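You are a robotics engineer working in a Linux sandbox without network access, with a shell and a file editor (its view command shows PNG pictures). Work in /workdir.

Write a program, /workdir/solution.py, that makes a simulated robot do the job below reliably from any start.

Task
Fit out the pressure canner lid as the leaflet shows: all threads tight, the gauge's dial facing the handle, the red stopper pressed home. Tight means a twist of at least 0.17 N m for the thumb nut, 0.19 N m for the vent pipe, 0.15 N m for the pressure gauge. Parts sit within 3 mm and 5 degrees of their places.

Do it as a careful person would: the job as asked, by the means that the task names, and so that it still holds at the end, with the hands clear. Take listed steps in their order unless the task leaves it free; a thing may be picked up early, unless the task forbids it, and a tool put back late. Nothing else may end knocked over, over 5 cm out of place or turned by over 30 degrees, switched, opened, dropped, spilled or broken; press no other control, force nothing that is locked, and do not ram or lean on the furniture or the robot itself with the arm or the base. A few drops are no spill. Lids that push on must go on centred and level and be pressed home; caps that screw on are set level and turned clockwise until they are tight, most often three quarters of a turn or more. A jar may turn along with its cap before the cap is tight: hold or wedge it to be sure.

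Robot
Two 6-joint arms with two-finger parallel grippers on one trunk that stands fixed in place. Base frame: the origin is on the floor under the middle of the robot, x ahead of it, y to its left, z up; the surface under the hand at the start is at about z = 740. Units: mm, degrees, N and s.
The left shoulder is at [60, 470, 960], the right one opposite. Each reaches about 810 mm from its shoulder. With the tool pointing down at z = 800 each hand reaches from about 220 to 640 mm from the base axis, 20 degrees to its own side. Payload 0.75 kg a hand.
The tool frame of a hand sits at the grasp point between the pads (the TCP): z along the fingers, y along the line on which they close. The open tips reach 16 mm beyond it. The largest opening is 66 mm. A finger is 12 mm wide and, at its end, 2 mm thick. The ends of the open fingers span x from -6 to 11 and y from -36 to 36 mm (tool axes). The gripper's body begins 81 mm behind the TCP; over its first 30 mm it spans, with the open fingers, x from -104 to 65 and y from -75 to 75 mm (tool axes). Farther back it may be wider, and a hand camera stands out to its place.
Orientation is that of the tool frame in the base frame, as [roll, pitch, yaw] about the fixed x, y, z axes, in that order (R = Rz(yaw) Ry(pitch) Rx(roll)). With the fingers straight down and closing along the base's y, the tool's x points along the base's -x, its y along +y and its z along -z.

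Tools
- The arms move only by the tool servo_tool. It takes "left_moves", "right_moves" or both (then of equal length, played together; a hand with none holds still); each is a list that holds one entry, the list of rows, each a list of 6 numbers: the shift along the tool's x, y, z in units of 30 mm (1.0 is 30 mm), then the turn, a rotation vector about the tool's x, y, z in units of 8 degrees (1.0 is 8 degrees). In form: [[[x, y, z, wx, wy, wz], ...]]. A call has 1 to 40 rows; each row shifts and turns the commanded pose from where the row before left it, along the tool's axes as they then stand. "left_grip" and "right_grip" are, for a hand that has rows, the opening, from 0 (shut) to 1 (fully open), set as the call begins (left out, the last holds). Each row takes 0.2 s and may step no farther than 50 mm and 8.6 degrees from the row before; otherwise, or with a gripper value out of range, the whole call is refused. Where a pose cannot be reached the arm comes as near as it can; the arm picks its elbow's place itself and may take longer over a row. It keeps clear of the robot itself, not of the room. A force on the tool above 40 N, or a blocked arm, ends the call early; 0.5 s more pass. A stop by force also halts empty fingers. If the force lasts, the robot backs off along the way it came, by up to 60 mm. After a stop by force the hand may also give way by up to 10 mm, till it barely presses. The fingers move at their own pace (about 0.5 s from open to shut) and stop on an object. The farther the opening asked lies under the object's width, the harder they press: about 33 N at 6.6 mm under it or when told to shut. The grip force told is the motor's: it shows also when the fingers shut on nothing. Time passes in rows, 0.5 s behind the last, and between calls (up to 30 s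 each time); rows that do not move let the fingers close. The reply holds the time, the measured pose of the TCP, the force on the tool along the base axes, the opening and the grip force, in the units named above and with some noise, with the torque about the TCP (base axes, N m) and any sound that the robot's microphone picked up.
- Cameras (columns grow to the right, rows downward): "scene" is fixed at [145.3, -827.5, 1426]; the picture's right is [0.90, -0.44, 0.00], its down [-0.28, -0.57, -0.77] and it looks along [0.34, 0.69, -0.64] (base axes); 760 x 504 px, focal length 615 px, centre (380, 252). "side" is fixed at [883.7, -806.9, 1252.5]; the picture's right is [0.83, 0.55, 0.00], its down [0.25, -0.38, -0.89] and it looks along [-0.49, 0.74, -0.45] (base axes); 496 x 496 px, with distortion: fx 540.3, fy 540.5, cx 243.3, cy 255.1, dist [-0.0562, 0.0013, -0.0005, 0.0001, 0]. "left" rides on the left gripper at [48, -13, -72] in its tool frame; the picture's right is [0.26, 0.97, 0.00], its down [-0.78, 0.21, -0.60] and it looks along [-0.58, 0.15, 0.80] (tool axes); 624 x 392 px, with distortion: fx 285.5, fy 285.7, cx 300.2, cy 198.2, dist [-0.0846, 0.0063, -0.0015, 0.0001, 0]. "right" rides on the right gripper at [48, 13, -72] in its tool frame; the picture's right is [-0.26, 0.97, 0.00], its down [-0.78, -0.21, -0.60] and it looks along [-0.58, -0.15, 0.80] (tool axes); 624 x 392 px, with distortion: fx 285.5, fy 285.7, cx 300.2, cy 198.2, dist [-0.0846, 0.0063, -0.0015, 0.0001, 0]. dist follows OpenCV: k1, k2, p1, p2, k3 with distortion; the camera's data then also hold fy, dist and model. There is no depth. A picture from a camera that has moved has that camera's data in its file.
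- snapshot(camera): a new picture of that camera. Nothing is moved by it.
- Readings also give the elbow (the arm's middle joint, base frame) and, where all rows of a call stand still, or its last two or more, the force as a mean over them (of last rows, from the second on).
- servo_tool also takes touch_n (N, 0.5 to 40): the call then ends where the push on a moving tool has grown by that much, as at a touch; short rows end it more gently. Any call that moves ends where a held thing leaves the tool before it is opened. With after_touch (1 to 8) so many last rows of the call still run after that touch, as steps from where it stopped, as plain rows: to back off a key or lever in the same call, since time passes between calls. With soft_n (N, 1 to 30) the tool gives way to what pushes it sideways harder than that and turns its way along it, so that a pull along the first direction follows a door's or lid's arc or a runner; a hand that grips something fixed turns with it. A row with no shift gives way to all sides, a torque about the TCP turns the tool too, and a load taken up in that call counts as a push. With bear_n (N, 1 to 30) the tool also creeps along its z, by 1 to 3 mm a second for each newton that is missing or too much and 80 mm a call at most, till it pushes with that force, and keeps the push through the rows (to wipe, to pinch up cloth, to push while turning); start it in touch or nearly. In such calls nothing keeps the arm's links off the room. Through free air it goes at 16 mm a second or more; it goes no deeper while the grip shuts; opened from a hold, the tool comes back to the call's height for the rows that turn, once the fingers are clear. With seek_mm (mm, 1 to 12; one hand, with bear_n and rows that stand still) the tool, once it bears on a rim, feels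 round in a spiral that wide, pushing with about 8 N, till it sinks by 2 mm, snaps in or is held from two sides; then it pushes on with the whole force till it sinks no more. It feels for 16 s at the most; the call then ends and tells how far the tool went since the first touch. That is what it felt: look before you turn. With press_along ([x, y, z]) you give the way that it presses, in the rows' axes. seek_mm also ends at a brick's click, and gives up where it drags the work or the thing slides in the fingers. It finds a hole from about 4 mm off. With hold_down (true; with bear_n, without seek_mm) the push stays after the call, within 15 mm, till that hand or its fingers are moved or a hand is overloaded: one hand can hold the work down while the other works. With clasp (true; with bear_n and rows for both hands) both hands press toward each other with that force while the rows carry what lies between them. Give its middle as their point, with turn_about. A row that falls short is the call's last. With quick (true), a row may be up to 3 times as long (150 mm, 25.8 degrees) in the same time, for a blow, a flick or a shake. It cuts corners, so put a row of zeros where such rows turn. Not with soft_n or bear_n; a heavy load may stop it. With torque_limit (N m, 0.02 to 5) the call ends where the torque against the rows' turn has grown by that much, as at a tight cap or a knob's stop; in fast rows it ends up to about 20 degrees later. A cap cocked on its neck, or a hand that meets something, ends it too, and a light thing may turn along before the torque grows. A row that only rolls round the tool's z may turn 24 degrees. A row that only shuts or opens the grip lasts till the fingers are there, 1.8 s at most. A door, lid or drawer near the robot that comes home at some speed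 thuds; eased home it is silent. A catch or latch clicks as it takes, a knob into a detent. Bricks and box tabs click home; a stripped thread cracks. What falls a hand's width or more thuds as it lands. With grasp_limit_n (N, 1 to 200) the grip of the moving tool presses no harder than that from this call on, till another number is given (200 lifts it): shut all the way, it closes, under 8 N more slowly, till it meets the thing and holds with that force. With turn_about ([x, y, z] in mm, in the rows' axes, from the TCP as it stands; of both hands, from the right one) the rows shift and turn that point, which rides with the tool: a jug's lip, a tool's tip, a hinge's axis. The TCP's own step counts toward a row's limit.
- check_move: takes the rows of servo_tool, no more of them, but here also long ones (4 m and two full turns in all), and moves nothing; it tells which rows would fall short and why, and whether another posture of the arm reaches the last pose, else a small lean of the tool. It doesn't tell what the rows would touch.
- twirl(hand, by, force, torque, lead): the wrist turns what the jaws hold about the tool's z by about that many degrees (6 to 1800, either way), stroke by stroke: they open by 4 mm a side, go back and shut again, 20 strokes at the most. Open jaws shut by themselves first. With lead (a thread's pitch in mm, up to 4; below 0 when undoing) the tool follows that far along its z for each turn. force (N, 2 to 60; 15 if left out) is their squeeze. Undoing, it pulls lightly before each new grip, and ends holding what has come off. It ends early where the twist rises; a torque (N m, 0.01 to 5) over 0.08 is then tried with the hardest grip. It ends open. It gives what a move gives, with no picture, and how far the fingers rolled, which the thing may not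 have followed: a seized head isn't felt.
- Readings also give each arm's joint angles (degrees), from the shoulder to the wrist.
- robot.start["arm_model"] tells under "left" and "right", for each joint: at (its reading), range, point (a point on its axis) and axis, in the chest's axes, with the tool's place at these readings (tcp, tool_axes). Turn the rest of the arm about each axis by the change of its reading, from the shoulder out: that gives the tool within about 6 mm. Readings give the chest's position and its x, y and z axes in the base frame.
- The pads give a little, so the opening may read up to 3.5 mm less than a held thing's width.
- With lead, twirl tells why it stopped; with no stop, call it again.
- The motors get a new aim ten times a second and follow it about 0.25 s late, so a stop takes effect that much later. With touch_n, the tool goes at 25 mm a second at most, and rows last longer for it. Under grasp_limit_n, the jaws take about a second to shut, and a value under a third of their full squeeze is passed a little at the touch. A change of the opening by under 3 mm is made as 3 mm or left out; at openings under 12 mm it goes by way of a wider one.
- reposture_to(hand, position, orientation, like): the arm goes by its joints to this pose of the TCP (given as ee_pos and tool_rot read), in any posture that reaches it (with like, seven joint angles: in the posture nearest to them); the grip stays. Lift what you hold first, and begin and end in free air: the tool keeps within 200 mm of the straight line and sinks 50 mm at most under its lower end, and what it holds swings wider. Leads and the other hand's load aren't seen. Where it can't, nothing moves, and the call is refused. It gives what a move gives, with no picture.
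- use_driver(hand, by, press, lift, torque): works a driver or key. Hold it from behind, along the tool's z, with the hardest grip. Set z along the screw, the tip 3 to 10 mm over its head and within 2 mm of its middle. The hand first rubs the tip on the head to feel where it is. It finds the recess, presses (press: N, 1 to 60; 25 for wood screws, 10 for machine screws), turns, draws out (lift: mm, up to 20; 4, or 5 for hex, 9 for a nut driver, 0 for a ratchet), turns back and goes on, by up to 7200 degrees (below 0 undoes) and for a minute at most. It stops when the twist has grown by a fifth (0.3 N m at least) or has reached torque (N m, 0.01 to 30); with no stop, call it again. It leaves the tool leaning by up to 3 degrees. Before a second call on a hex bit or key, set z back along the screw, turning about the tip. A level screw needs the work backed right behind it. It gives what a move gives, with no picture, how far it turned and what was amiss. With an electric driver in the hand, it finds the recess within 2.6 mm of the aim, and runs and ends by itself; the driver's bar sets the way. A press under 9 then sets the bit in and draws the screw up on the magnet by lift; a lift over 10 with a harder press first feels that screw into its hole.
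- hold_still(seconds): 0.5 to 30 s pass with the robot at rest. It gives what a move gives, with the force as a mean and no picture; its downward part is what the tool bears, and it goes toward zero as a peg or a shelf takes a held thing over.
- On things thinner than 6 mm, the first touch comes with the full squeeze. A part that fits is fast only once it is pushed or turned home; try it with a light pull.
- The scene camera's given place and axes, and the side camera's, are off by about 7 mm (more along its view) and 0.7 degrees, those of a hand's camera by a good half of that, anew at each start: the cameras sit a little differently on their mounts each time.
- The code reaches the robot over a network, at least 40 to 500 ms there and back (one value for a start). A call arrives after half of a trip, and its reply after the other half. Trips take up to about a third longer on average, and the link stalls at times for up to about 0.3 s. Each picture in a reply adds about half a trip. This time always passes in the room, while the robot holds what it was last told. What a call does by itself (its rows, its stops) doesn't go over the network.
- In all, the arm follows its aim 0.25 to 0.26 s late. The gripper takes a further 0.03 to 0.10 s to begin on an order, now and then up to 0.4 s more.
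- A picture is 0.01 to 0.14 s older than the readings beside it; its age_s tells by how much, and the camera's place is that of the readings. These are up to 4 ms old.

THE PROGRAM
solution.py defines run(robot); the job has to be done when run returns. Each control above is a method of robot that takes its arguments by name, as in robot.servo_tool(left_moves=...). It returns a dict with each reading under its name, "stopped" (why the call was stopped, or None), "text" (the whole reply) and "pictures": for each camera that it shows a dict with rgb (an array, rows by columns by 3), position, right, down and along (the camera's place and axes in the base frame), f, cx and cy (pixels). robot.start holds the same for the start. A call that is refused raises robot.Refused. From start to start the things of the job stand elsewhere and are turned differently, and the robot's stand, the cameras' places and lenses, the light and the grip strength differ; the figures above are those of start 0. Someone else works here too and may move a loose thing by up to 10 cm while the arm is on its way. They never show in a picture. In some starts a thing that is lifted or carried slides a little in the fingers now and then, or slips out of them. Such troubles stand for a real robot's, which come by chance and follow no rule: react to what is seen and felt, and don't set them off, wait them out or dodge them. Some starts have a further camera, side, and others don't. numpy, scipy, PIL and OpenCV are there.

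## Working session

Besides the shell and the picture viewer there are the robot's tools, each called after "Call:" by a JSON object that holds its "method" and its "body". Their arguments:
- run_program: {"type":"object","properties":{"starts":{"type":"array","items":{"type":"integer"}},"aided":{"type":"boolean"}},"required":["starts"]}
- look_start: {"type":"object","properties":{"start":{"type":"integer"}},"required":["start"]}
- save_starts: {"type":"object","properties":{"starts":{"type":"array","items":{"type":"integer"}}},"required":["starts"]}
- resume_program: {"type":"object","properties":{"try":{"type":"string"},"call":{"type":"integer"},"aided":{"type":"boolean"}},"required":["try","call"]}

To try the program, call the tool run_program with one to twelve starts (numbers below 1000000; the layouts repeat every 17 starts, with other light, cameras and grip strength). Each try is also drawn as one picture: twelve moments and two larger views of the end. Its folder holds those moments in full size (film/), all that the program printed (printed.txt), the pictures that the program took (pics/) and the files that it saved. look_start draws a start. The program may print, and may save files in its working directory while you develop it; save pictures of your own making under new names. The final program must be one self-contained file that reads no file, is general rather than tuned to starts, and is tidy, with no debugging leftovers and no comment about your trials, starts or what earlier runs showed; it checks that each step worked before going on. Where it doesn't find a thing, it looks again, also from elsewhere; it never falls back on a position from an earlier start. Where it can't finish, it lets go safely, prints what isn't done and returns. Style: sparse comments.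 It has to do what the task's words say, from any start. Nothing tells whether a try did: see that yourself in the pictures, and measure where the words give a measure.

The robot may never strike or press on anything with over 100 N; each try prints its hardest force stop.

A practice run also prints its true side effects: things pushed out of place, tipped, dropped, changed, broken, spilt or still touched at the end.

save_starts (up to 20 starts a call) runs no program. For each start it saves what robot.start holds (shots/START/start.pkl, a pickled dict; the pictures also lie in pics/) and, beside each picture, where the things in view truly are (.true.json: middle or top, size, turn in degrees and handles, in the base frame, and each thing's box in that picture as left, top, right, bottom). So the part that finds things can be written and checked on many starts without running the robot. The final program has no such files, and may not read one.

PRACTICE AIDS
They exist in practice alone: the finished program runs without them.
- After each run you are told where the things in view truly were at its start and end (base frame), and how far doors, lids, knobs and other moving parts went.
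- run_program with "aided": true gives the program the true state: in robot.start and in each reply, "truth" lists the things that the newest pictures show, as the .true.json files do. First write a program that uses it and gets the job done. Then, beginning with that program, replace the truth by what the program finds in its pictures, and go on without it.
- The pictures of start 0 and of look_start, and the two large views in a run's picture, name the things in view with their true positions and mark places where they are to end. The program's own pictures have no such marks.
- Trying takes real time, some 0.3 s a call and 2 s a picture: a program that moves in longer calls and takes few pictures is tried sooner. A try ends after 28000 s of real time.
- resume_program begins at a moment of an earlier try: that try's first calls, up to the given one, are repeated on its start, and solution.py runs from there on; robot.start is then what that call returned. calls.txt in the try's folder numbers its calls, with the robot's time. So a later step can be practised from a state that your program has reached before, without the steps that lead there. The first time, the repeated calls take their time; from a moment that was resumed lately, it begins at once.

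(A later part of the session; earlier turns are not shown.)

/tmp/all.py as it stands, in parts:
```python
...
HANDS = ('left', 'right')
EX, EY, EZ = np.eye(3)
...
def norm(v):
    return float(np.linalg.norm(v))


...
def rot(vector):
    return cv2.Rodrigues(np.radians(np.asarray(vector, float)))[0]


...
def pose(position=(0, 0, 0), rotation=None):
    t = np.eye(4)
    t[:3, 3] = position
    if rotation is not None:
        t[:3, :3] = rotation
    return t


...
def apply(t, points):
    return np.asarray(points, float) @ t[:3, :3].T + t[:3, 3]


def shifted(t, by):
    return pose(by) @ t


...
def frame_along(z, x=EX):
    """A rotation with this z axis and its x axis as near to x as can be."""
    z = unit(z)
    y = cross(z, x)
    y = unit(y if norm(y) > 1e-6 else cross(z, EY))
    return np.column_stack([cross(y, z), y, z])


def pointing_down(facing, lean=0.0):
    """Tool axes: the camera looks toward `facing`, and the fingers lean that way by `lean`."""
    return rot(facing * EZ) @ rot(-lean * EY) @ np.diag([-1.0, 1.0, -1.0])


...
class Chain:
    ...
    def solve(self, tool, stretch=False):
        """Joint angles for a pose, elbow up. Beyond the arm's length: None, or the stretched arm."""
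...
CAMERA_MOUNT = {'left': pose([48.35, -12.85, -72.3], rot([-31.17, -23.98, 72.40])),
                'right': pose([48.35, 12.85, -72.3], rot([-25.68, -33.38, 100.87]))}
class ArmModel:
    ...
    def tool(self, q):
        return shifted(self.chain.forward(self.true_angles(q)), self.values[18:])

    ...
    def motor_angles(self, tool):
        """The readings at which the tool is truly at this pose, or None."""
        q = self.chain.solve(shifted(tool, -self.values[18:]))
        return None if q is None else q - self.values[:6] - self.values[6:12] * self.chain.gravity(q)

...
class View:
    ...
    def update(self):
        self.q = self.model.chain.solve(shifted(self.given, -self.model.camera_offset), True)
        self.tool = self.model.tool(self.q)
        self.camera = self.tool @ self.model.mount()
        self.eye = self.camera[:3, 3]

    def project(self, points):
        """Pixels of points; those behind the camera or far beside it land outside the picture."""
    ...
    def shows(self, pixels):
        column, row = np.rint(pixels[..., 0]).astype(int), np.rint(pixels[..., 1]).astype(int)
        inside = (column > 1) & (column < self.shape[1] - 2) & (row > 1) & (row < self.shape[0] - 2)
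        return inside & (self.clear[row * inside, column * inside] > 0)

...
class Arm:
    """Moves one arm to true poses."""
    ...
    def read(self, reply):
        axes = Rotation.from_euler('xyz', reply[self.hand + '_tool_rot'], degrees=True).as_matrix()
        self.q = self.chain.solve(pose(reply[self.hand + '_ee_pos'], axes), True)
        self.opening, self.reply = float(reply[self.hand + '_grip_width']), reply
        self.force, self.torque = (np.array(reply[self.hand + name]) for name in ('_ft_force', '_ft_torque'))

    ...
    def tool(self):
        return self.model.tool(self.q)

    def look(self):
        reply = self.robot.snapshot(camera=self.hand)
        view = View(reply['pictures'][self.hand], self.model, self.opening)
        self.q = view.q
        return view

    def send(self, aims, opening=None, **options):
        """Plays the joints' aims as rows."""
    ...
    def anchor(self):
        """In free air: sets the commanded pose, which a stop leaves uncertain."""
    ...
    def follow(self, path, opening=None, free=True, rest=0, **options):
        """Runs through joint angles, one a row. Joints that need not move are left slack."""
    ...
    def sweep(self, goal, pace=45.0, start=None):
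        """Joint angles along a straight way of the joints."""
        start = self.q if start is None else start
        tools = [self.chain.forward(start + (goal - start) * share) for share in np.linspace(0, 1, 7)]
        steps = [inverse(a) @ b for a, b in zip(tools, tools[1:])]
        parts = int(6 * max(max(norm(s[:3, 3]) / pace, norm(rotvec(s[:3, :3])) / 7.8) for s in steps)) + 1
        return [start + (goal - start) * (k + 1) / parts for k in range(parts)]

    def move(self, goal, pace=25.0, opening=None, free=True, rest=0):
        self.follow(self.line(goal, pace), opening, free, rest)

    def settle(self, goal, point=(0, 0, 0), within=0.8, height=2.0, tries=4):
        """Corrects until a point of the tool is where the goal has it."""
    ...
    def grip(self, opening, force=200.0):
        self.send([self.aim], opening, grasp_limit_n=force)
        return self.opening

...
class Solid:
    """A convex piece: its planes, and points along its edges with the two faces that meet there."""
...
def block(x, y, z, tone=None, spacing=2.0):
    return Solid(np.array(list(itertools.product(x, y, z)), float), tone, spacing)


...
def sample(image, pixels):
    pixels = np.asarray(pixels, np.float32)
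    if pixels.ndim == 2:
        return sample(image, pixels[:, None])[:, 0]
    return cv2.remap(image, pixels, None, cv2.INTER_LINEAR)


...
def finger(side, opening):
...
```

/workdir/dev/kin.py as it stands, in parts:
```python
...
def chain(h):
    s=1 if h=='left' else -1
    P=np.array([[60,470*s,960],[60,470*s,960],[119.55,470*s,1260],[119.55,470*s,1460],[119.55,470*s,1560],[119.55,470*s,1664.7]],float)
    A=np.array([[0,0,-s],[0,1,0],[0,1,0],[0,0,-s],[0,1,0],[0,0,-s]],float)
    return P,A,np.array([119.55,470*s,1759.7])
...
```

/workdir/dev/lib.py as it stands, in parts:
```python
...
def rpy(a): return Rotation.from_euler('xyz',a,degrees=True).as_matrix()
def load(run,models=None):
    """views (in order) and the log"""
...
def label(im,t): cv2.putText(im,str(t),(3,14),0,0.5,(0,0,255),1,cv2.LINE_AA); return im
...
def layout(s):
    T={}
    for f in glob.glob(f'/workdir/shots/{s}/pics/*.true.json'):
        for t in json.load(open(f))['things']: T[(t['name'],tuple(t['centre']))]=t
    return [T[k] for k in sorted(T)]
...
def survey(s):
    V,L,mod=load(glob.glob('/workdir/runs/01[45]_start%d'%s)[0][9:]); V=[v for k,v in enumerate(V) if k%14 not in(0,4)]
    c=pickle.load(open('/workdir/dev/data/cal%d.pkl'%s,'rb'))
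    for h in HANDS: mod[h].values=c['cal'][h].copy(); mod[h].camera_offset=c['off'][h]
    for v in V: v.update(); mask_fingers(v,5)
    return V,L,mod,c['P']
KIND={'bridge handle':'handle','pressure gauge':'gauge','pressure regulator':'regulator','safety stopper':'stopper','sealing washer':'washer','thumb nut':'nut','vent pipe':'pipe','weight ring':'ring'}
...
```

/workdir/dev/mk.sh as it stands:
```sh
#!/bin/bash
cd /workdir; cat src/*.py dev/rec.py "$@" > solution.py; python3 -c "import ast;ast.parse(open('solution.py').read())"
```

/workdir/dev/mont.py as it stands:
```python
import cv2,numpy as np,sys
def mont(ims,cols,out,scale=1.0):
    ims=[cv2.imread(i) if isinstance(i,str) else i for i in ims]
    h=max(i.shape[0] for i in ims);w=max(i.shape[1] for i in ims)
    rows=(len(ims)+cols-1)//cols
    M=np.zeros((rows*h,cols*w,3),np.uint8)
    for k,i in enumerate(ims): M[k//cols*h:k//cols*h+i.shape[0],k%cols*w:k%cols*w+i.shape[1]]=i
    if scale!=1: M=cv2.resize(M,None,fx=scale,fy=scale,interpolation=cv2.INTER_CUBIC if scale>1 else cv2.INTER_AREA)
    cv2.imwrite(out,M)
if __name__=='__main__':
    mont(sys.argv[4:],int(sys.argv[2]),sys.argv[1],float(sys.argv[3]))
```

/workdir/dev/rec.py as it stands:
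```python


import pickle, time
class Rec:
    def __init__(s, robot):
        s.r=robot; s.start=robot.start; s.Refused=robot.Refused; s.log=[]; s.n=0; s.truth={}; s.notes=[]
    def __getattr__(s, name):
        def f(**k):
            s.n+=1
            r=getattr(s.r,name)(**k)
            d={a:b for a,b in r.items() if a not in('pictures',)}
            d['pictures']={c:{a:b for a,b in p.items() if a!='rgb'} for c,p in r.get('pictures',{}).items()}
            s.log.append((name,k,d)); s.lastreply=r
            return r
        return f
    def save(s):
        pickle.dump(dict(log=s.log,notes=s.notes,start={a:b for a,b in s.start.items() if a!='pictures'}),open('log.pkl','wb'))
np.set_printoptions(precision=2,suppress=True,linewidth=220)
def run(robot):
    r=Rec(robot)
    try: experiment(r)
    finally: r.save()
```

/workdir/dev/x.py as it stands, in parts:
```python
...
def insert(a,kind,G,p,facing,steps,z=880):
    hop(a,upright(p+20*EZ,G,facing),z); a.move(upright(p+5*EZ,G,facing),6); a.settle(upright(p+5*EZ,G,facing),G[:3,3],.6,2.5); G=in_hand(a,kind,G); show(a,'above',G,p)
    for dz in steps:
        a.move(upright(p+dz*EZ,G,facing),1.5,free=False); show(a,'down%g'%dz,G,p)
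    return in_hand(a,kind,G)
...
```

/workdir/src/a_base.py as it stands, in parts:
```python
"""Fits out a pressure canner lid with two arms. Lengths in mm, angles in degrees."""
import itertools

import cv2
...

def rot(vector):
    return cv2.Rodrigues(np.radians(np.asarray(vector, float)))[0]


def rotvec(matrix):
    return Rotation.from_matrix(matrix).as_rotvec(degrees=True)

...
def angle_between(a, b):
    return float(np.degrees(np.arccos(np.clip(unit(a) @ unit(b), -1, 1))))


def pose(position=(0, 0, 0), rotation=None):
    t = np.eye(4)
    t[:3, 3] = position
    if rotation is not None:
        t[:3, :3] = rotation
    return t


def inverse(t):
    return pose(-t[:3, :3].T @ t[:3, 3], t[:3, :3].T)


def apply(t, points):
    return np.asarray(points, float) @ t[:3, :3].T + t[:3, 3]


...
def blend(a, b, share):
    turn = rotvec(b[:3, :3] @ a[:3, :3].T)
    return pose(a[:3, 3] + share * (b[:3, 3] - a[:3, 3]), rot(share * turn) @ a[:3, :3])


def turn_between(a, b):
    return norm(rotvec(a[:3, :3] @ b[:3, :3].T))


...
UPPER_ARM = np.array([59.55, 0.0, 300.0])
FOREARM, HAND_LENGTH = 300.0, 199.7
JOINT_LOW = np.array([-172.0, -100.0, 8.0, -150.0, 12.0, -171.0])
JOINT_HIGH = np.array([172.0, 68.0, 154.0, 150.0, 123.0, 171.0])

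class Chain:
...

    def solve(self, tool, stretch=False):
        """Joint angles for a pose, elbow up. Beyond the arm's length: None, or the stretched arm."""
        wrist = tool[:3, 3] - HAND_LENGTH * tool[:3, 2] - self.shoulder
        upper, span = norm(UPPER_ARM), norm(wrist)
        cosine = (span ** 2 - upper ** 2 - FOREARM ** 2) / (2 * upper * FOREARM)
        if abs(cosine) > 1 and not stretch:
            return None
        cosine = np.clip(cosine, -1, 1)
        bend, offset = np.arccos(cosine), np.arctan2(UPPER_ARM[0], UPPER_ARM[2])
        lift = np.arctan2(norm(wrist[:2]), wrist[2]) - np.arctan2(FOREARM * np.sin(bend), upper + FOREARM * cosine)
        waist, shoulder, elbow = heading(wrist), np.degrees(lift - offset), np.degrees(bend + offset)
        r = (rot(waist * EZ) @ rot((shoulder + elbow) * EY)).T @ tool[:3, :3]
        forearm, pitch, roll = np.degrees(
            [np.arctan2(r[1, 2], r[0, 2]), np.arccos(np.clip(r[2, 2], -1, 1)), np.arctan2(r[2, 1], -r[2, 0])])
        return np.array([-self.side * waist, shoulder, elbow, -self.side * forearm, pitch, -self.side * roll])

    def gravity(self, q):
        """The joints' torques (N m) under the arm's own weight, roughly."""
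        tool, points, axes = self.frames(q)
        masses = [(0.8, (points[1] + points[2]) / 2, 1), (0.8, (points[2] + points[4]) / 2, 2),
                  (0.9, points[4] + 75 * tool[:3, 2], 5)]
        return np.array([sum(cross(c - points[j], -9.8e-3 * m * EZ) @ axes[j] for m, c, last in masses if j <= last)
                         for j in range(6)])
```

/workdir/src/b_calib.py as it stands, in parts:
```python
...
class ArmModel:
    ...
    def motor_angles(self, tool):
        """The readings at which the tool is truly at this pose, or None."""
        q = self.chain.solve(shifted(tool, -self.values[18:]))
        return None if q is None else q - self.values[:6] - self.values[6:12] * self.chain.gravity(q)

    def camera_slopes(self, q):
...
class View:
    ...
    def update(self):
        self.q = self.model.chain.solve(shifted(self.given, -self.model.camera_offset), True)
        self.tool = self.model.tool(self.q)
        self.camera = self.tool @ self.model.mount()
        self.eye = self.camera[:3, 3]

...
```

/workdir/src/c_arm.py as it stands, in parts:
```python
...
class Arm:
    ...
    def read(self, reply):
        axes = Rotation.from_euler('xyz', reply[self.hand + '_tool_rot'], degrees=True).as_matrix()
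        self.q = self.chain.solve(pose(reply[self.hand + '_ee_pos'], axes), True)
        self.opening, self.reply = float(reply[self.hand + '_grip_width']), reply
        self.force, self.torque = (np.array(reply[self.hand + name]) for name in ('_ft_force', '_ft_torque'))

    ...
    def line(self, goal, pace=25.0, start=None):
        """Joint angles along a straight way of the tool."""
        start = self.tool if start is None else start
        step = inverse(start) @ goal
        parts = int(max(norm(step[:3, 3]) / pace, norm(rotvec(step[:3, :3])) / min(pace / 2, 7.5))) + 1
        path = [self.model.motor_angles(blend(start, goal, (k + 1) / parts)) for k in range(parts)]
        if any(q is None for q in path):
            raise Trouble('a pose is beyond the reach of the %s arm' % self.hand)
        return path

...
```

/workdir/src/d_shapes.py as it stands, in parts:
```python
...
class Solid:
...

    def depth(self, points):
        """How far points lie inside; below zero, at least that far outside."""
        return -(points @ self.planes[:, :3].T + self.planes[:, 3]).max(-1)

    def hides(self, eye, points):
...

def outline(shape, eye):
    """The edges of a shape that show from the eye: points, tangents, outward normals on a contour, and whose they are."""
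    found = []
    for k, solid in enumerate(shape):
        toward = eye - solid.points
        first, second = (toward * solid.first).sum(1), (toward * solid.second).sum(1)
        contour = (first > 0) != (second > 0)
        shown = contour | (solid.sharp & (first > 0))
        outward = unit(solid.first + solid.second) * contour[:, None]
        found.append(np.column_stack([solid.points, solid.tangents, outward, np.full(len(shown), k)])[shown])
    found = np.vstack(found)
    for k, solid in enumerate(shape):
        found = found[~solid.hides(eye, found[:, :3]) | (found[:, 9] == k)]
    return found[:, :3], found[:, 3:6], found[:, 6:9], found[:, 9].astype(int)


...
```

View /workdir/v/m.png

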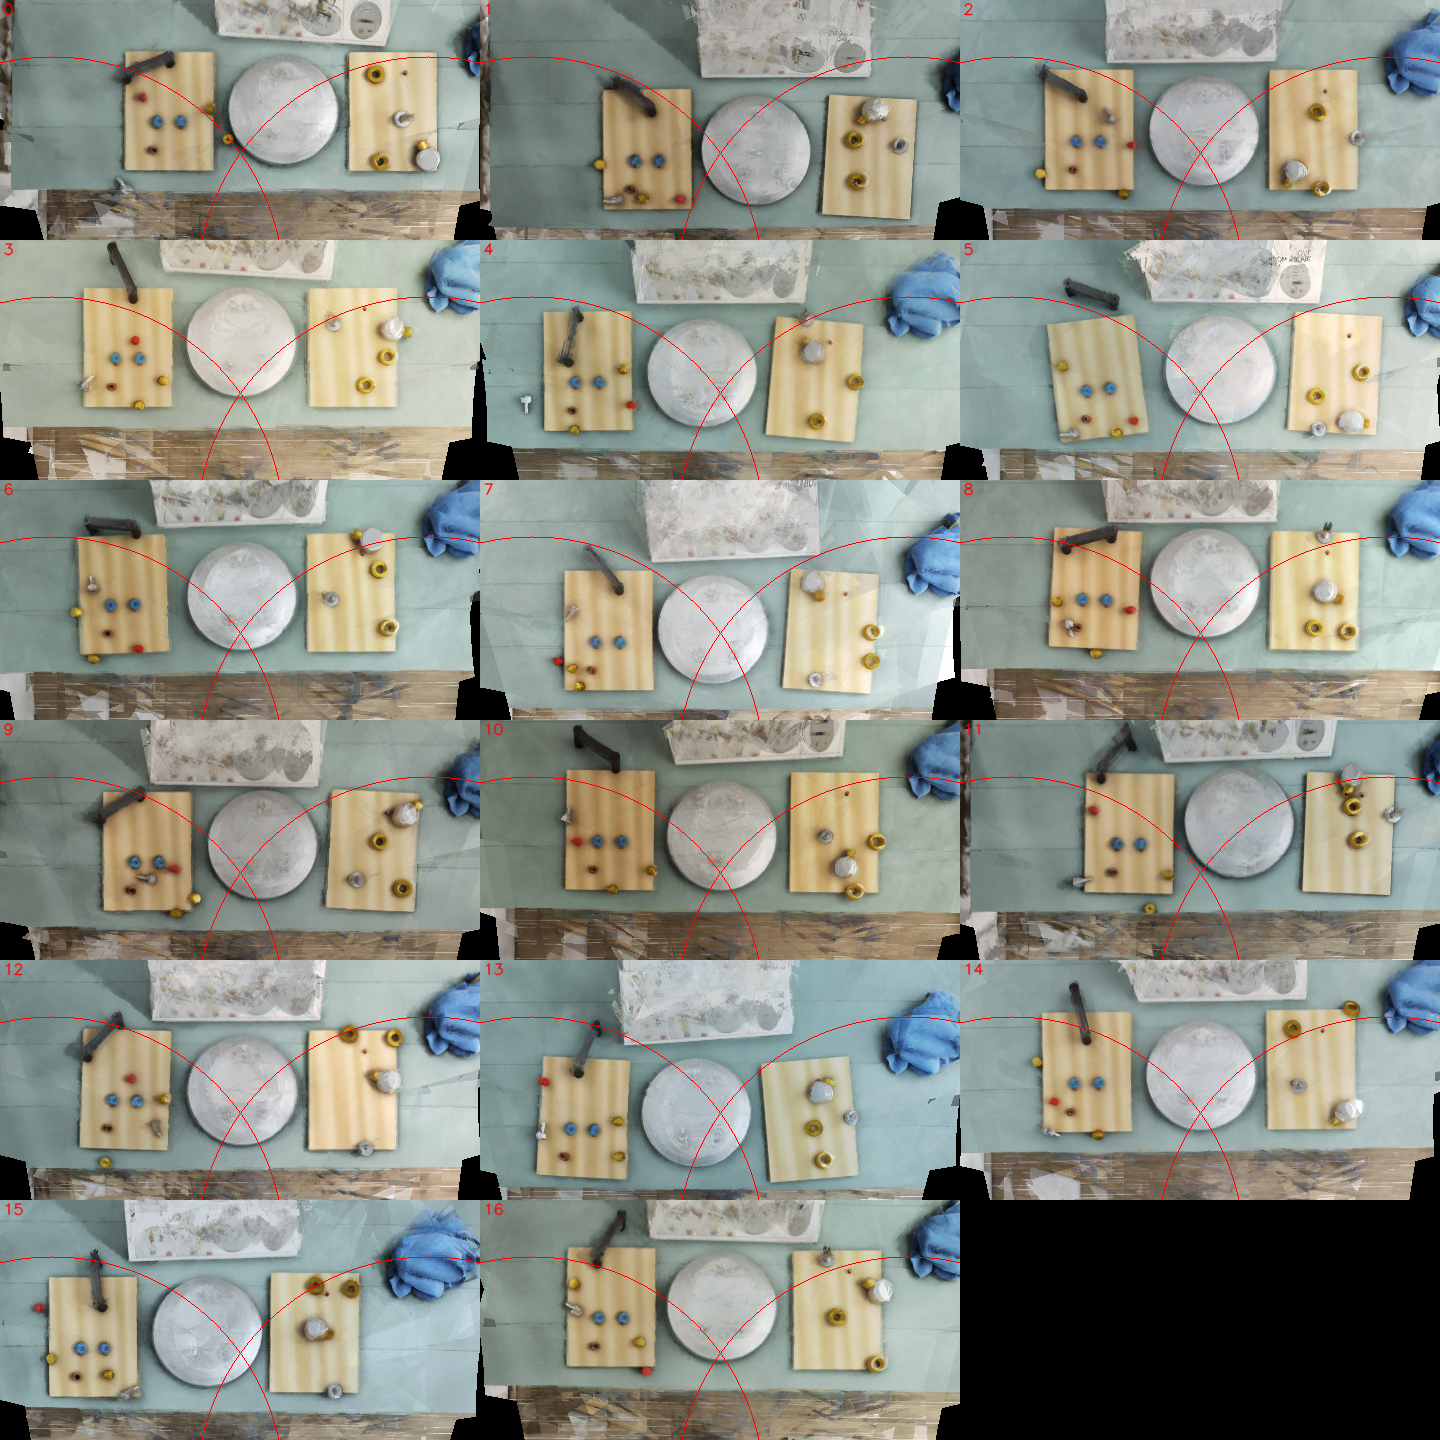

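```bash
cd /workdir && python3 - <<'EOF' > dev/cal7.py
import pickle
c=pickle.load(open('dev/data/cal7.pkl','rb'))
print('CAL={7:%r}'%{h:(c['cal'][h].round(4).tolist(),c['off'][h].round(3).tolist()) for h in c['cal']})
EOF
cat > dev/e13.py <<'EOF'
def extra(reply):
    print('   TEXT:',' | '.join(l for l in reply['text'].split('\n') if not l.startswith(('left_','right_','chest','clock')))[:600])
def experiment(r):
    arms={h:Arm(r,h) for h in HANDS}
    for h in HANDS: arms[h].model.values=np.array(CAL[7][h][0]); arms[h].model.camera_offset=np.array(CAL[7][h][1])
    def to(a,T): a.follow(a.sweep(a.model.motor_angles(T)))
    park=lambda a: to(a,pose([250,450*a.side,1030],pointing_down(0)))
    for a in arms.values(): a.anchor(); park(a)
    L,R=arms['left'],arms['right']; c=np.array([430,0,960.])
    TL=pose(c+11*EY,frame_along(-EY,-EZ)); TR=pose(c-11*EY,frame_along(EY,EX))
    print(L.model.motor_angles(TL),R.model.motor_angles(TR))
    to(L,shifted(TL,60*EY)); L.grip(24); L.move(TL); L.settle(TL)
    to(R,shifted(TR,-70*EY)); R.grip(40); R.settle(shifted(TR,-70*EY)); R.look(); r.snapshot(camera='scene')
    for d in(40,70,90,120,160):
        extra(r.check_move(right_moves=[[[0,0,d/30,0,0,0]]]))
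    for d in(40,25,15,8,0,-6):
        try: R.move(shifted(TR,-d*EY),6,rest=1)
        except Stopped as e: print('stopped',e)
        print(d,R.tool[:3,3]-TR[:3,3],R.force,R.aim-R.q); extra(R.reply)
    R.look(); L.look(); r.snapshot(camera='scene')
    R.grip(24); extra(R.reply); R.send([R.aim]); print(R.tool[:3,3]-TR[:3,3],R.opening); extra(R.reply)
    R.look(); L.look(); r.snapshot(camera='scene')
    R.grip(40); R.move(shifted(TR,-70*EY)); park(R); park(L)
EOF
dev/mk.sh dev/cal7.py dev/e13.py
```

```text
(no output)
```

Call:
{"method": "run_program", "body": {"starts": [7], "aided": true}}

```text
start 7: the program ran to its end; ended at 55 s after 42 calls; force stops 0; side effects: none; picture: runs/016_start7/film.png
truly, at the start (base frame, mm): canner lid middle [406.0, 19.0, 780.0], turned -90.0 degrees; bridge handle middle [550.0, 289.0, 763.0], turned 38.0 degrees; sealing washer middle [375.0, 310.0, 759.0], turned -90.0 degrees; sealing washer middle [375.0, 250.0, 759.0], turned -90.0 degrees; pressure regulator middle [281.0, -238.0, 773.0], turned 161.0 degrees; weight ring middle [399.0, -377.0, 755.0], turned 94.0 degrees; weight ring middle [328.0, -378.0, 755.0], turned 89.0 degrees; thumb nut middle [310.0, 368.0, 758.0], turned 61.0 degrees; thumb nut middle [265.0, 349.0, 758.0], turned 159.0 degrees; vent pipe middle [445.0, 373.0, 759.0], turned 67.0 degrees; pressure gauge middle [512.0, -240.0, 761.0], turned 114.0 degrees; safety stopper middle [328.0, 404.0, 751.0], turned -178.0 degrees; canner parts board middle [405.0, 280.0, 751.0], turned -90.0 degrees; canner lid leaflet middle [684.0, -34.0, 873.0], turned -88.0 degrees; canner parts board middle [403.0, -277.0, 749.0], turned -94.0 degrees
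truly, at the end (base frame, mm): canner lid middle [406.0, 19.0, 780.0], turned -90.0 degrees; bridge handle middle [550.0, 289.0, 763.0], turned 38.0 degrees; sealing washer middle [375.0, 310.0, 759.0], turned -90.0 degrees; sealing washer middle [375.0, 250.0, 759.0], turned -90.0 degrees; pressure regulator middle [281.0, -238.0, 773.0], turned 161.0 degrees; weight ring middle [399.0, -377.0, 755.0], turned 94.0 degrees; weight ring middle [328.0, -378.0, 755.0], turned 89.0 degrees; thumb nut middle [310.0, 368.0, 758.0], turned 61.0 degrees; thumb nut middle [265.0, 349.0, 758.0], turned 159.0 degrees; vent pipe middle [445.0, 373.0, 759.0], turned 67.0 degrees; pressure gauge middle [512.0, -240.0, 761.0], turned 114.0 degrees; safety stopper middle [328.0, 404.0, 751.0], turned -178.0 degrees; canner parts board middle [405.0, 280.0, 751.0], turned -90.0 degrees; canner parts board middle [403.0, -277.0, 749.0], turned -94.0 degrees; blue t-shirt middle [585.0, -566.0, 768.0], its own corners (two of the hem, then the upper outer ends) [[522.0, -548.0, 742.0], [551.0, -635.0, 742.0], [581.0, -662.0, 741.0], [541.0, -484.0, 741.0]], the middle of its top edge [685.0, -587.0, 742.0], 20% lying open
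[  35.44   37.74   94.73  114.29   64.68 -140.03] [ 35.28  37.61  95.04 114.4   64.29 134.25]
   TEXT: every row is in reach
   TEXT: every row is in reach
   TEXT: every row is in reach
   TEXT: every row is in reach
   TEXT: every row is in reach
40 [ -0.44 -40.6   -4.16] [-7.4 -6.2  3.3] [ 0.2  -0.31 -0.77  0.46 -0.17  0.3 ]
   TEXT: right joints allow a turn about the tool's z of: [40.0, -300.0]
25 [  1.39 -25.59  -3.7 ] [-8.1 -5.7  3.4] [ 0.36 -0.57 -0.34  0.97 -0.1  -0.11]
   TEXT: right joints allow a turn about the tool's z of: [40.0, -300.0]
15 [ -0.21 -16.1   -2.08] [-6.8 -6.1  3.7] [ 0.27 -0.26 -1.03  0.39 -0.08  0.29]
   TEXT: right joints allow a turn about the tool's z of: [40.0, -300.0]
8 [-0.34 -6.89 -2.15] [-7.6 -6.   3. ] [ 0.11 -0.59 -0.55  0.47 -0.14  0.29]
   TEXT: right joints allow a turn about the tool's z of: [40.0, -310.0]
0 [-0.77  0.52 -1.53] [-7.9 -5.6  3.1] [ 0.1  -0.44 -0.77  0.48 -0.03  0.32]
   TEXT: right joints allow a turn about the tool's z of: [40.0, -310.0]
-6 [-1.09  5.72 -0.71] [-8.  -7.1  3.5] [ 0.14 -0.24 -0.99  0.53 -0.06  0.32]
   TEXT: right joints allow a turn about the tool's z of: [40.0, -310.0]
   TEXT: right joints allow a turn about the tool's z of: [40.0, -310.0]
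[ 0.22  6.2  -0.21] 23.9
   TEXT: right joints allow a turn about the tool's z of: [40.0, -310.0]
```

```bash
cd /workdir && ls runs/016_start7/pics; python3 - <<'EOF'
import sys,glob,cv2; sys.path.insert(0,'dev')
from mont import mont
f=sorted(glob.glob('runs/016_start7/pics/*.png')); f=[x for x in f if '/000' not in x]
ims=[cv2.imread(x) for x in f]
mont([ims[0],ims[1][:392,:624],ims[5],ims[6],ims[7][:392,:624]],2,'v/m.png')
EOF
```

```text
000_left.json
000_left.png
000_right.json
000_right.png
000_scene.json
000_scene.png
000_side.json
000_side.png
022_right.json
022_right.png
024_scene.json
024_scene.png
037_right.json
037_right.png
038_left.json
038_left.png
039_scene.json
039_scene.png
042_right.json
042_right.png
043_left.json
043_left.png
044_scene.json
044_scene.png
```

View /workdir/v/m.png

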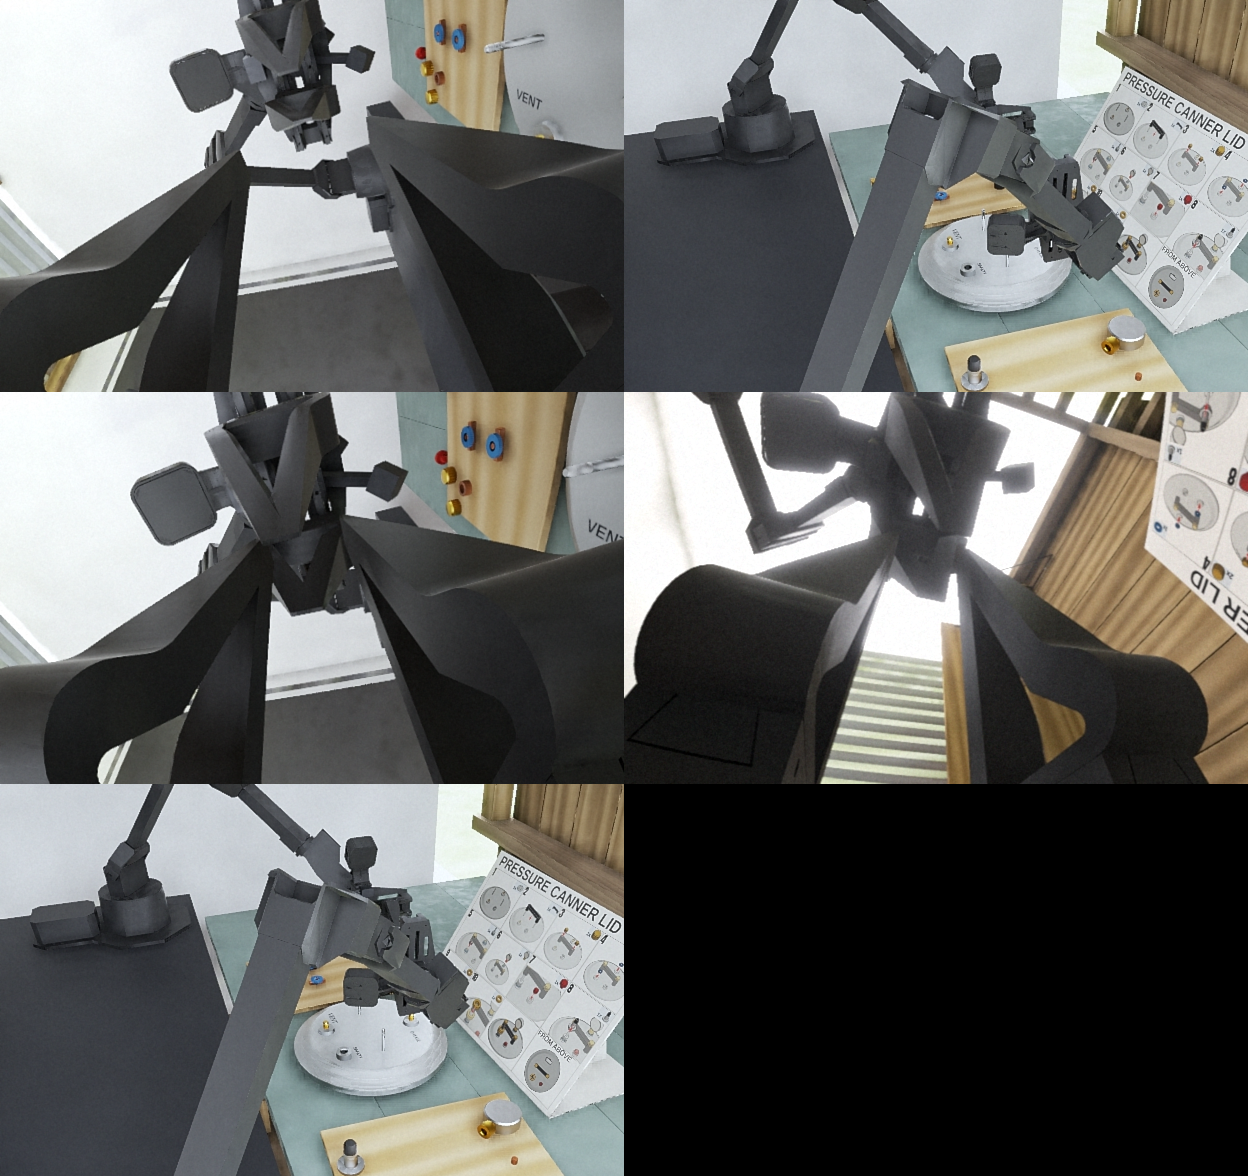

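```bash
cd /workdir && cat > dev/t18.py <<'EOF'
exec(open('/workdir/dev/lib.py').read())
exec(open('dev/cal7.py').read())
V,L,mod=load('016')
for h in HANDS: mod[h].values=np.array(CAL[7][h][0]); mod[h].camera_offset=np.array(CAL[7][h][1])
for v in V: v.update()
ims=[]
for v in V[:1]+V[3:5]:
    o='left' if v.model.hand=='right' else 'right'; d=L['log'][v.call-2 if 'left_ee_pos' in L['log'][v.call-2][2] else v.call-3][2]
    T=mod[o].tool(mod[o].chain.solve(pose(d[o+'_ee_pos'],rpy(d[o+'_tool_rot'])),True)); w=d[o+'_grip_width']
    cam=Solid(apply(CAMERA_MOUNT[o],np.array(list(itertools.product((-14,32),(-23,23),(-26,2))),float)))
    sh=finger(1,w)+finger(-1,w)+[cam,block((-104,65),(-75,75),(-111,-81))]
    im=cv2.resize((255*(v.rgb[...,::-1]/255.)**.6).astype(np.uint8),None,fx=2,fy=2,interpolation=cv2.INTER_CUBIC)
    for s in sh:
        for u in v.project(apply(T,s.points)): cv2.circle(im,(int(2*u[0]+.5),int(2*u[1]+.5)),1,(0,0,255),-1)
    ims.append(im[:480,200:1000])
mont(ims,2,'v/m.png')
EOF
python3 dev/t18.py
```

```text
(no output)
```

View /workdir/v/m.png

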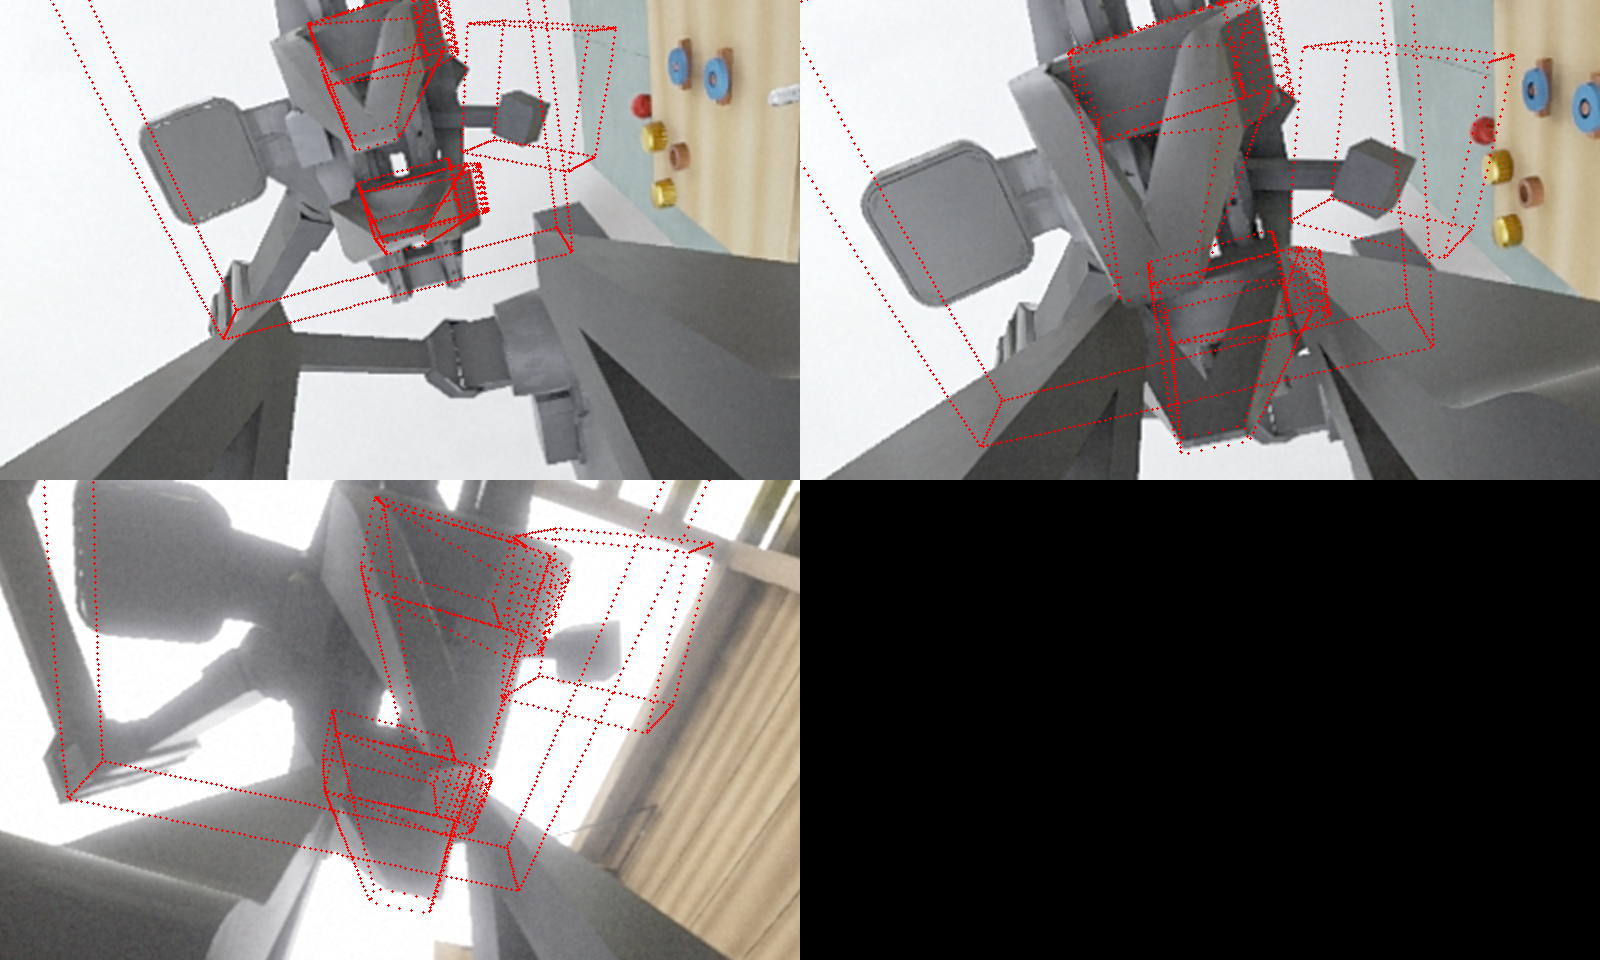

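```bash
cd /workdir && cat > dev/t19.py <<'EOF'
exec(open('/workdir/dev/lib.py').read())
import warnings; warnings.simplefilter('ignore')
ims=[]
for s in (1,8,9,11,15):
    V,L,mod,P=survey(s); parts,F=pickle.load(open('dev/data/parts%d.pkl'%s,'rb'))
    for t in layout(s):
        if 'board' not in t['name']: continue
        B=F@pose([*t['centre'][:2],750],rot((t['yaw']+90)*EZ))
        X,Y=np.meshgrid(np.arange(180,-180,-1.),np.arange(140,-140,-1.),indexing='ij')
        G=apply(B,np.dstack([X,Y,np.full(X.shape,6.)])); S=[];W=[]
        for v in V:
            u=v.project(G); d=G-v.eye; r=np.linalg.norm(d,axis=2); ok=v.shows(u)&(-d[...,2]/r>0.55)
            S.append(sample(v.rgb,u)); W.append(ok)
        S=np.array(S,np.float32); W=np.array(W); S[~W]=np.nan
        M=np.nan_to_num(np.nanmedian(S,0)).astype(np.uint8)[...,::-1].copy()
        ims.append(label(M,s))
        if s in(9,15):
            l=lambda p: np.log(M[180-p[0]-1:180-p[0]+2,140-p[1]-1:140-p[1]+2,::-1].reshape(-1,3).mean(0)+4)
            ref=l((175,135))
            for p in ((-100,40),(-94,40),(-14,30),(-46,-30),(95,-30)): d=l(p)-ref; print(s,p,np.array([d[0]-d[1],d[2]-d[1],d.mean()]))
mont(ims,5,'v/m.png')
EOF
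python3 dev/t19.py; python3 - <<'EOF'
exec(open('/workdir/dev/lib.py').read())
for k in KIND: print(k,sorted(t['tilt'] for s in range(17) for t in layout(s) if t['name']==k and t['tilt']>0))
print([ (t['size'],t['foot_top_z']) for s in (0,1) for t in layout(s) if 'board' in t['name']])
EOF
```

```text
9 (-100, 40) [-0.46 -0.27 -1.99]
9 (-94, 40) [-0.41 -0.21 -0.26]
9 (-14, 30) [-0.5  -0.28 -0.16]
9 (-46, -30) [-0.46 -0.19 -0.27]
9 (95, -30) [-0.66 -0.26  0.4 ]
9 (-100, 40) [-0.58 -0.27  0.12]
9 (-94, 40) [-0.68 -0.01  0.03]
9 (-14, 30) [-0.61 -0.28  0.3 ]
9 (-46, -30) [-0.65 -0.15  0.43]
9 (95, -30) [-0.34 -0.24 -0.22]
15 (-100, 40) [ 0.18 -0.14 -2.06]
15 (-94, 40) [ 0.34 -0.24 -0.61]
15 (-14, 30) [ 0.18 -0.27 -0.48]
15 (-46, -30) [ 0.28 -0.29 -0.65]
15 (95, -30) [ 0.13 -0.29 -0.33]
15 (-100, 40) [ 0.01 -0.21  0.33]
15 (-94, 40) [ 0.01 -0.2   0.33]
15 (-14, 30) [ 0.13 -0.29 -0.31]
15 (-46, -30) [ 0.02 -0.17  0.3 ]
15 (95, -30) [ 0.31 -0.25 -0.14]
bridge handle [5, 5, 5, 5, 5, 5, 5, 5, 5, 7]
pressure gauge [90, 90, 90, 90, 90, 90, 90, 90, 90, 90, 90, 90, 90, 90, 91, 91, 91]
pressure regulator []
safety stopper [90, 90]
sealing washer []
thumb nut [27, 28, 29, 30, 32, 33, 34, 35, 39, 180, 180, 180]
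vent pipe [86, 105, 105, 105, 105, 105, 105, 105, 105, 105, 105, 105, 105, 105, 105, 105, 125]
weight ring [25]
[([220.0, 300.0, 19.0], [740.0, 759.0]), ([220.0, 300.0, 22.0], [740.0, 761.0]), ([220.0, 300.0, 19.0], [740.0, 759.0]), ([220.0, 300.0, 22.0], [740.0, 761.0])]
```

View /workdir/v/m.png

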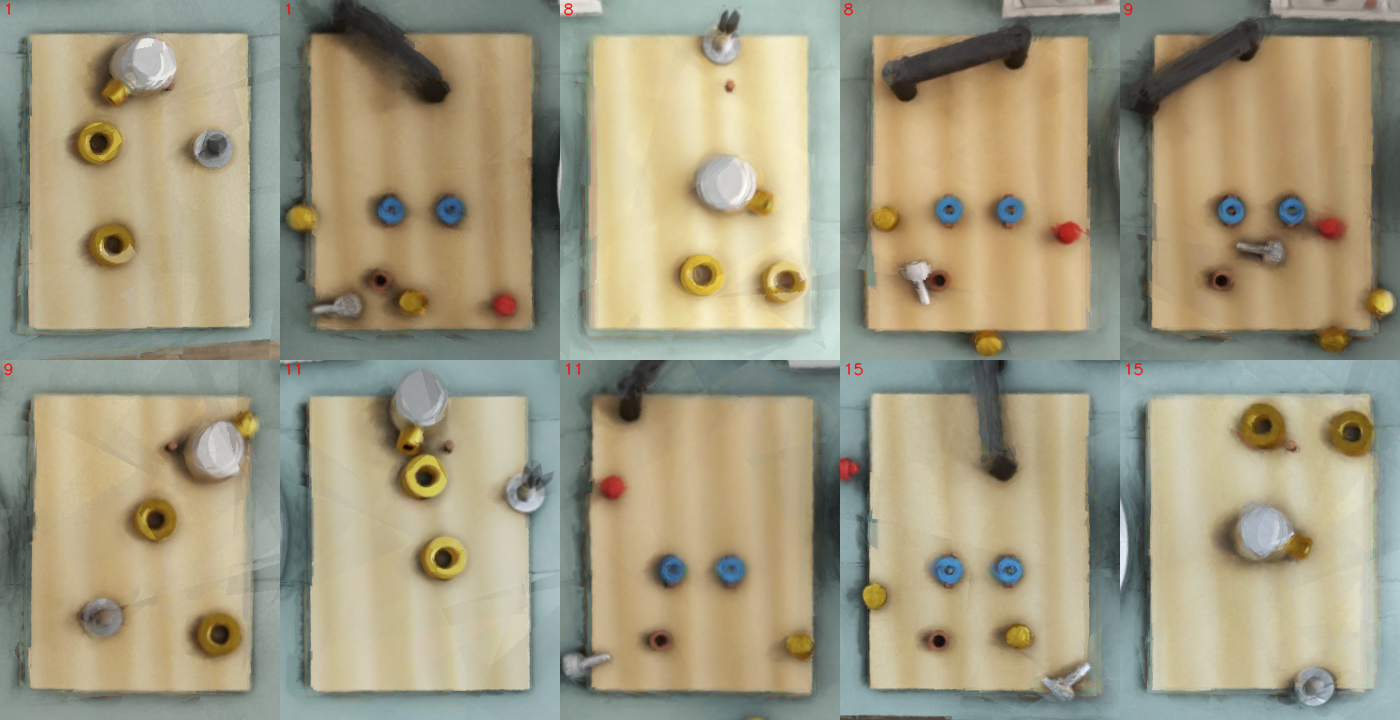

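```bash
cd /workdir && cp -r src /tmp/src_old && python3 - <<'EOF'
import re
p='src/a_base.py'; s=open(p).read()
s=s.replace('import itertools\n','import functools\nimport itertools\n')
s=s.replace('''def rot(vector):
    return cv2.Rodrigues(np.radians(np.asarray(vector, float)))[0]
''','''def rot(vector):
    vector = np.radians(np.asarray(vector, float))
    if vector.ndim == 1:
        return cv2.Rodrigues(vector)[0]
    return Rotation.from_rotvec(vector.reshape(-1, 3)).as_matrix().reshape(*vector.shape, 3)
''')
s=s.replace('''    t = np.eye(4)
    t[:3, 3] = position
    if rotation is not None:
        t[:3, :3] = rotation
    return t


def inverse(t):
    return pose(-t[:3, :3].T @ t[:3, 3], t[:3, :3].T)


def apply(t, points):
    return np.asarray(points, float) @ t[:3, :3].T + t[:3, 3]
''','''    t = np.zeros(np.broadcast_shapes(np.shape(position)[:-1], np.shape(rotation)[:-2]) + (4, 4))
    t[..., :3, :3], t[..., :3, 3], t[..., 3, 3] = rotation, position, 1
    return t


def spun(angle):
    return pose(rotation=rot(np.multiply.outer(angle, EZ)))


def inverse(t):
    return np.linalg.inv(t)


def apply(t, points):
    """Points carried by one pose, or by each of many."""
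    shift = t[:3, 3] if t.ndim == 2 else t[..., None, :3, 3]
    return np.asarray(points, float) @ np.swapaxes(t[..., :3, :3], -1, -2) + shift
''').replace('def pose(position=(0, 0, 0), rotation=None):','def pose(position=(0, 0, 0), rotation=np.eye(3)):')
s=s.replace('''def turn_between(a, b):''','''def tilt(t):
    return angle_between(t[:3, 2], EZ)


def turn_between(a, b):''')
s=s.replace('JOINT_LOW = np.array([-172.0, -100.0, 8.0, -150.0, 12.0, -171.0])','JOINT_LOW = np.array([-165.0, -95.0, 22.0, -148.0, 14.0, -168.0])')
s=s.replace('JOINT_HIGH = np.array([172.0, 68.0, 154.0, 150.0, 123.0, 171.0])','JOINT_HIGH = np.array([165.0, 68.0, 152.0, 148.0, 122.0, 168.0])')
a=s.index('    def solve(self'); b=s.index('    def gravity')
s=s[:a]+'''    def solve(self, tool):
        """Joint angles for one pose or many, elbow up; beyond its length, those of the stretched arm."""
        x, y, z = np.moveaxis(tool[..., :3, 3] - HAND_LENGTH * tool[..., :3, 2] - self.shoulder, -1, 0)
        upper, offset = norm(UPPER_ARM), np.arctan2(UPPER_ARM[0], UPPER_ARM[2])
        cosine = np.clip((x * x + y * y + z * z - upper ** 2 - FOREARM ** 2) / (2 * upper * FOREARM), -1, 1)
        bend = np.arccos(cosine)
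        lift = np.arctan2(np.hypot(x, y), z) - np.arctan2(FOREARM * np.sin(bend), upper + FOREARM * cosine)
        waist, shoulder, elbow = np.degrees([np.arctan2(y, x), lift - offset, bend + offset])
        r = rot(np.multiply.outer(-shoulder - elbow, EY)) @ rot(np.multiply.outer(-waist, EZ)) @ tool[..., :3, :3]
        forearm, pitch, roll = np.degrees([np.arctan2(r[..., 1, 2], r[..., 0, 2]), np.arccos(r[..., 2, 2].clip(-1, 1)),
                                           np.arctan2(r[..., 2, 1], -r[..., 2, 0])])
        return np.stack([-self.side * waist, shoulder, elbow, -self.side * forearm, pitch, -self.side * roll], -1)

'''+s[b:]
open(p,'w').write(s)

p='src/b_calib.py'; s=open(p).read()
s=s.replace('''        """The readings at which the tool is truly at this pose, or None."""
        q = self.chain.solve(shifted(tool, -self.values[18:]))
        return None if q is None else q - self.values[:6] - self.values[6:12] * self.chain.gravity(q)
''','''        """The readings at which the tool is truly at this pose."""
        q = self.chain.solve(shifted(tool, -self.values[18:]))
        return q - self.values[:6] - self.values[6:12] * self.chain.gravity(q)

    def strain(self, tools):
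        """For each pose: 0 well within the joints' ranges, more near their ends, infinite beyond."""
        q = self.chain.solve(shifted(tools, -self.values[18:])) - self.values[:6]
        room = np.minimum(q - JOINT_LOW, JOINT_HIGH - q) / [20, 8, 35, 30, 15, 25]
        return np.where(room.min(-1) < 0, np.inf, ((1 - room).clip(0) ** 2).sum(-1))
''').replace('-self.model.camera_offset), True)','-self.model.camera_offset))')
open(p,'w').write(s)
p='src/c_arm.py'; s=open(p).read()
s=s.replace("axes), True)","axes))")
s=s.replace('''        path = [self.model.motor_angles(blend(start, goal, (k + 1) / parts)) for k in range(parts)]
        if any(q is None for q in path):
''','''        path = np.array([self.model.motor_angles(blend(start, goal, (k + 1) / parts)) for k in range(parts)])
        if path[:, 2].min() < JOINT_LOW[2] - 8 or np.abs(np.diff(path, axis=0)).max(initial=0) > 60:
''')
open(p,'w').write(s)

p='src/d_shapes.py'; s=open(p).read()
s=s.replace('''    def depth(self, points):
        """How far points lie inside; below zero, at least that far outside."""
        return -(points @ self.planes[:, :3].T + self.planes[:, 3]).max(-1)
''','''    def moved(self, place):
        other = copy.copy(self)
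        other.corners, other.points = apply(place, self.corners), apply(place, self.points)
        other.tangents, other.first, other.second = (v @ place[:3, :3].T for v in (self.tangents, self.first, self.second))
        other.planes = self.planes @ inverse(place)
        return other

    def top(self, x, y):
        """The height of its upper side over a grid; 0 beside it."""
        high, low = np.full(x.shape, np.inf), np.zeros(x.shape)
        for a, b, c, d in self.planes:
            level = -(a * x + b * y + d) / (c if abs(c) > 1e-4 else 1e-4)
            high, low = (high, np.maximum(low, level)) if c < -1e-4 else (np.minimum(high, level), low)
        return np.where(high > low, high, 0)
''')
s=s.replace('''def outline(shape, eye):''','''def moved(shape, place):
    return [solid.moved(place) for solid in shape]


def edge_points(shape):
    return np.vstack([solid.points for solid in shape])


def gap(shape, points):
    """How far, at least, the nearest point of each set lies outside a shape; below 0, inside."""
    return np.min([(points @ s.planes[:, :3].T + s.planes[:, 3]).max(-1).min(-1) for s in shape], 0)


def outline(shape, eye):''')
open(p,'w').write(s)
p='src/a_base.py'; s=open(p).read(); s=s.replace('import functools\n','import copy\nimport functools\n'); open(p,'w').write(s)
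EOF
sed -i 's/,rpy(d\[o+._tool_rot.\])),True)/,rpy(d[o+"_tool_rot"])))/' dev/t18.py
cat >> dev/t16.py <<'EOF'
for k in col:
    d=np.vstack(D[k]); f=np.c_[d[:,0]-d[:,1],d[:,2]-d[:,1],d.mean(1)]; lo,me,hi=np.percentile(f,[12,50,88],axis=0); print(k,(lo+hi)/2,(hi-lo)/2.3)
EOF
time python3 dev/t16.py | tail -8
```

```text
table [ 0.01 -0.01 -0.05] [0.02 0.02 0.16]
board [ 0.22 -0.22  0.02] [0.06 0.09 0.2 ]
brass [ 0.34 -0.94 -0.49] [0.12 0.31 0.43]
blue [-0.41  0.33 -0.25] [0.13 0.06 0.13]
red [ 1.35 -0.15 -0.74] [0.2  0.09 0.21]
dark [ 0.15 -0.07 -0.86] [0.07 0.11 0.37]
steel [ 0.15 -0.05 -0.02] [0.05 0.08 0.29]
lid [0.11 0.02 0.18] [0.02 0.02 0.2 ]
real	0m15.753s
user	0m15.056s
sys	0m0.490s
```

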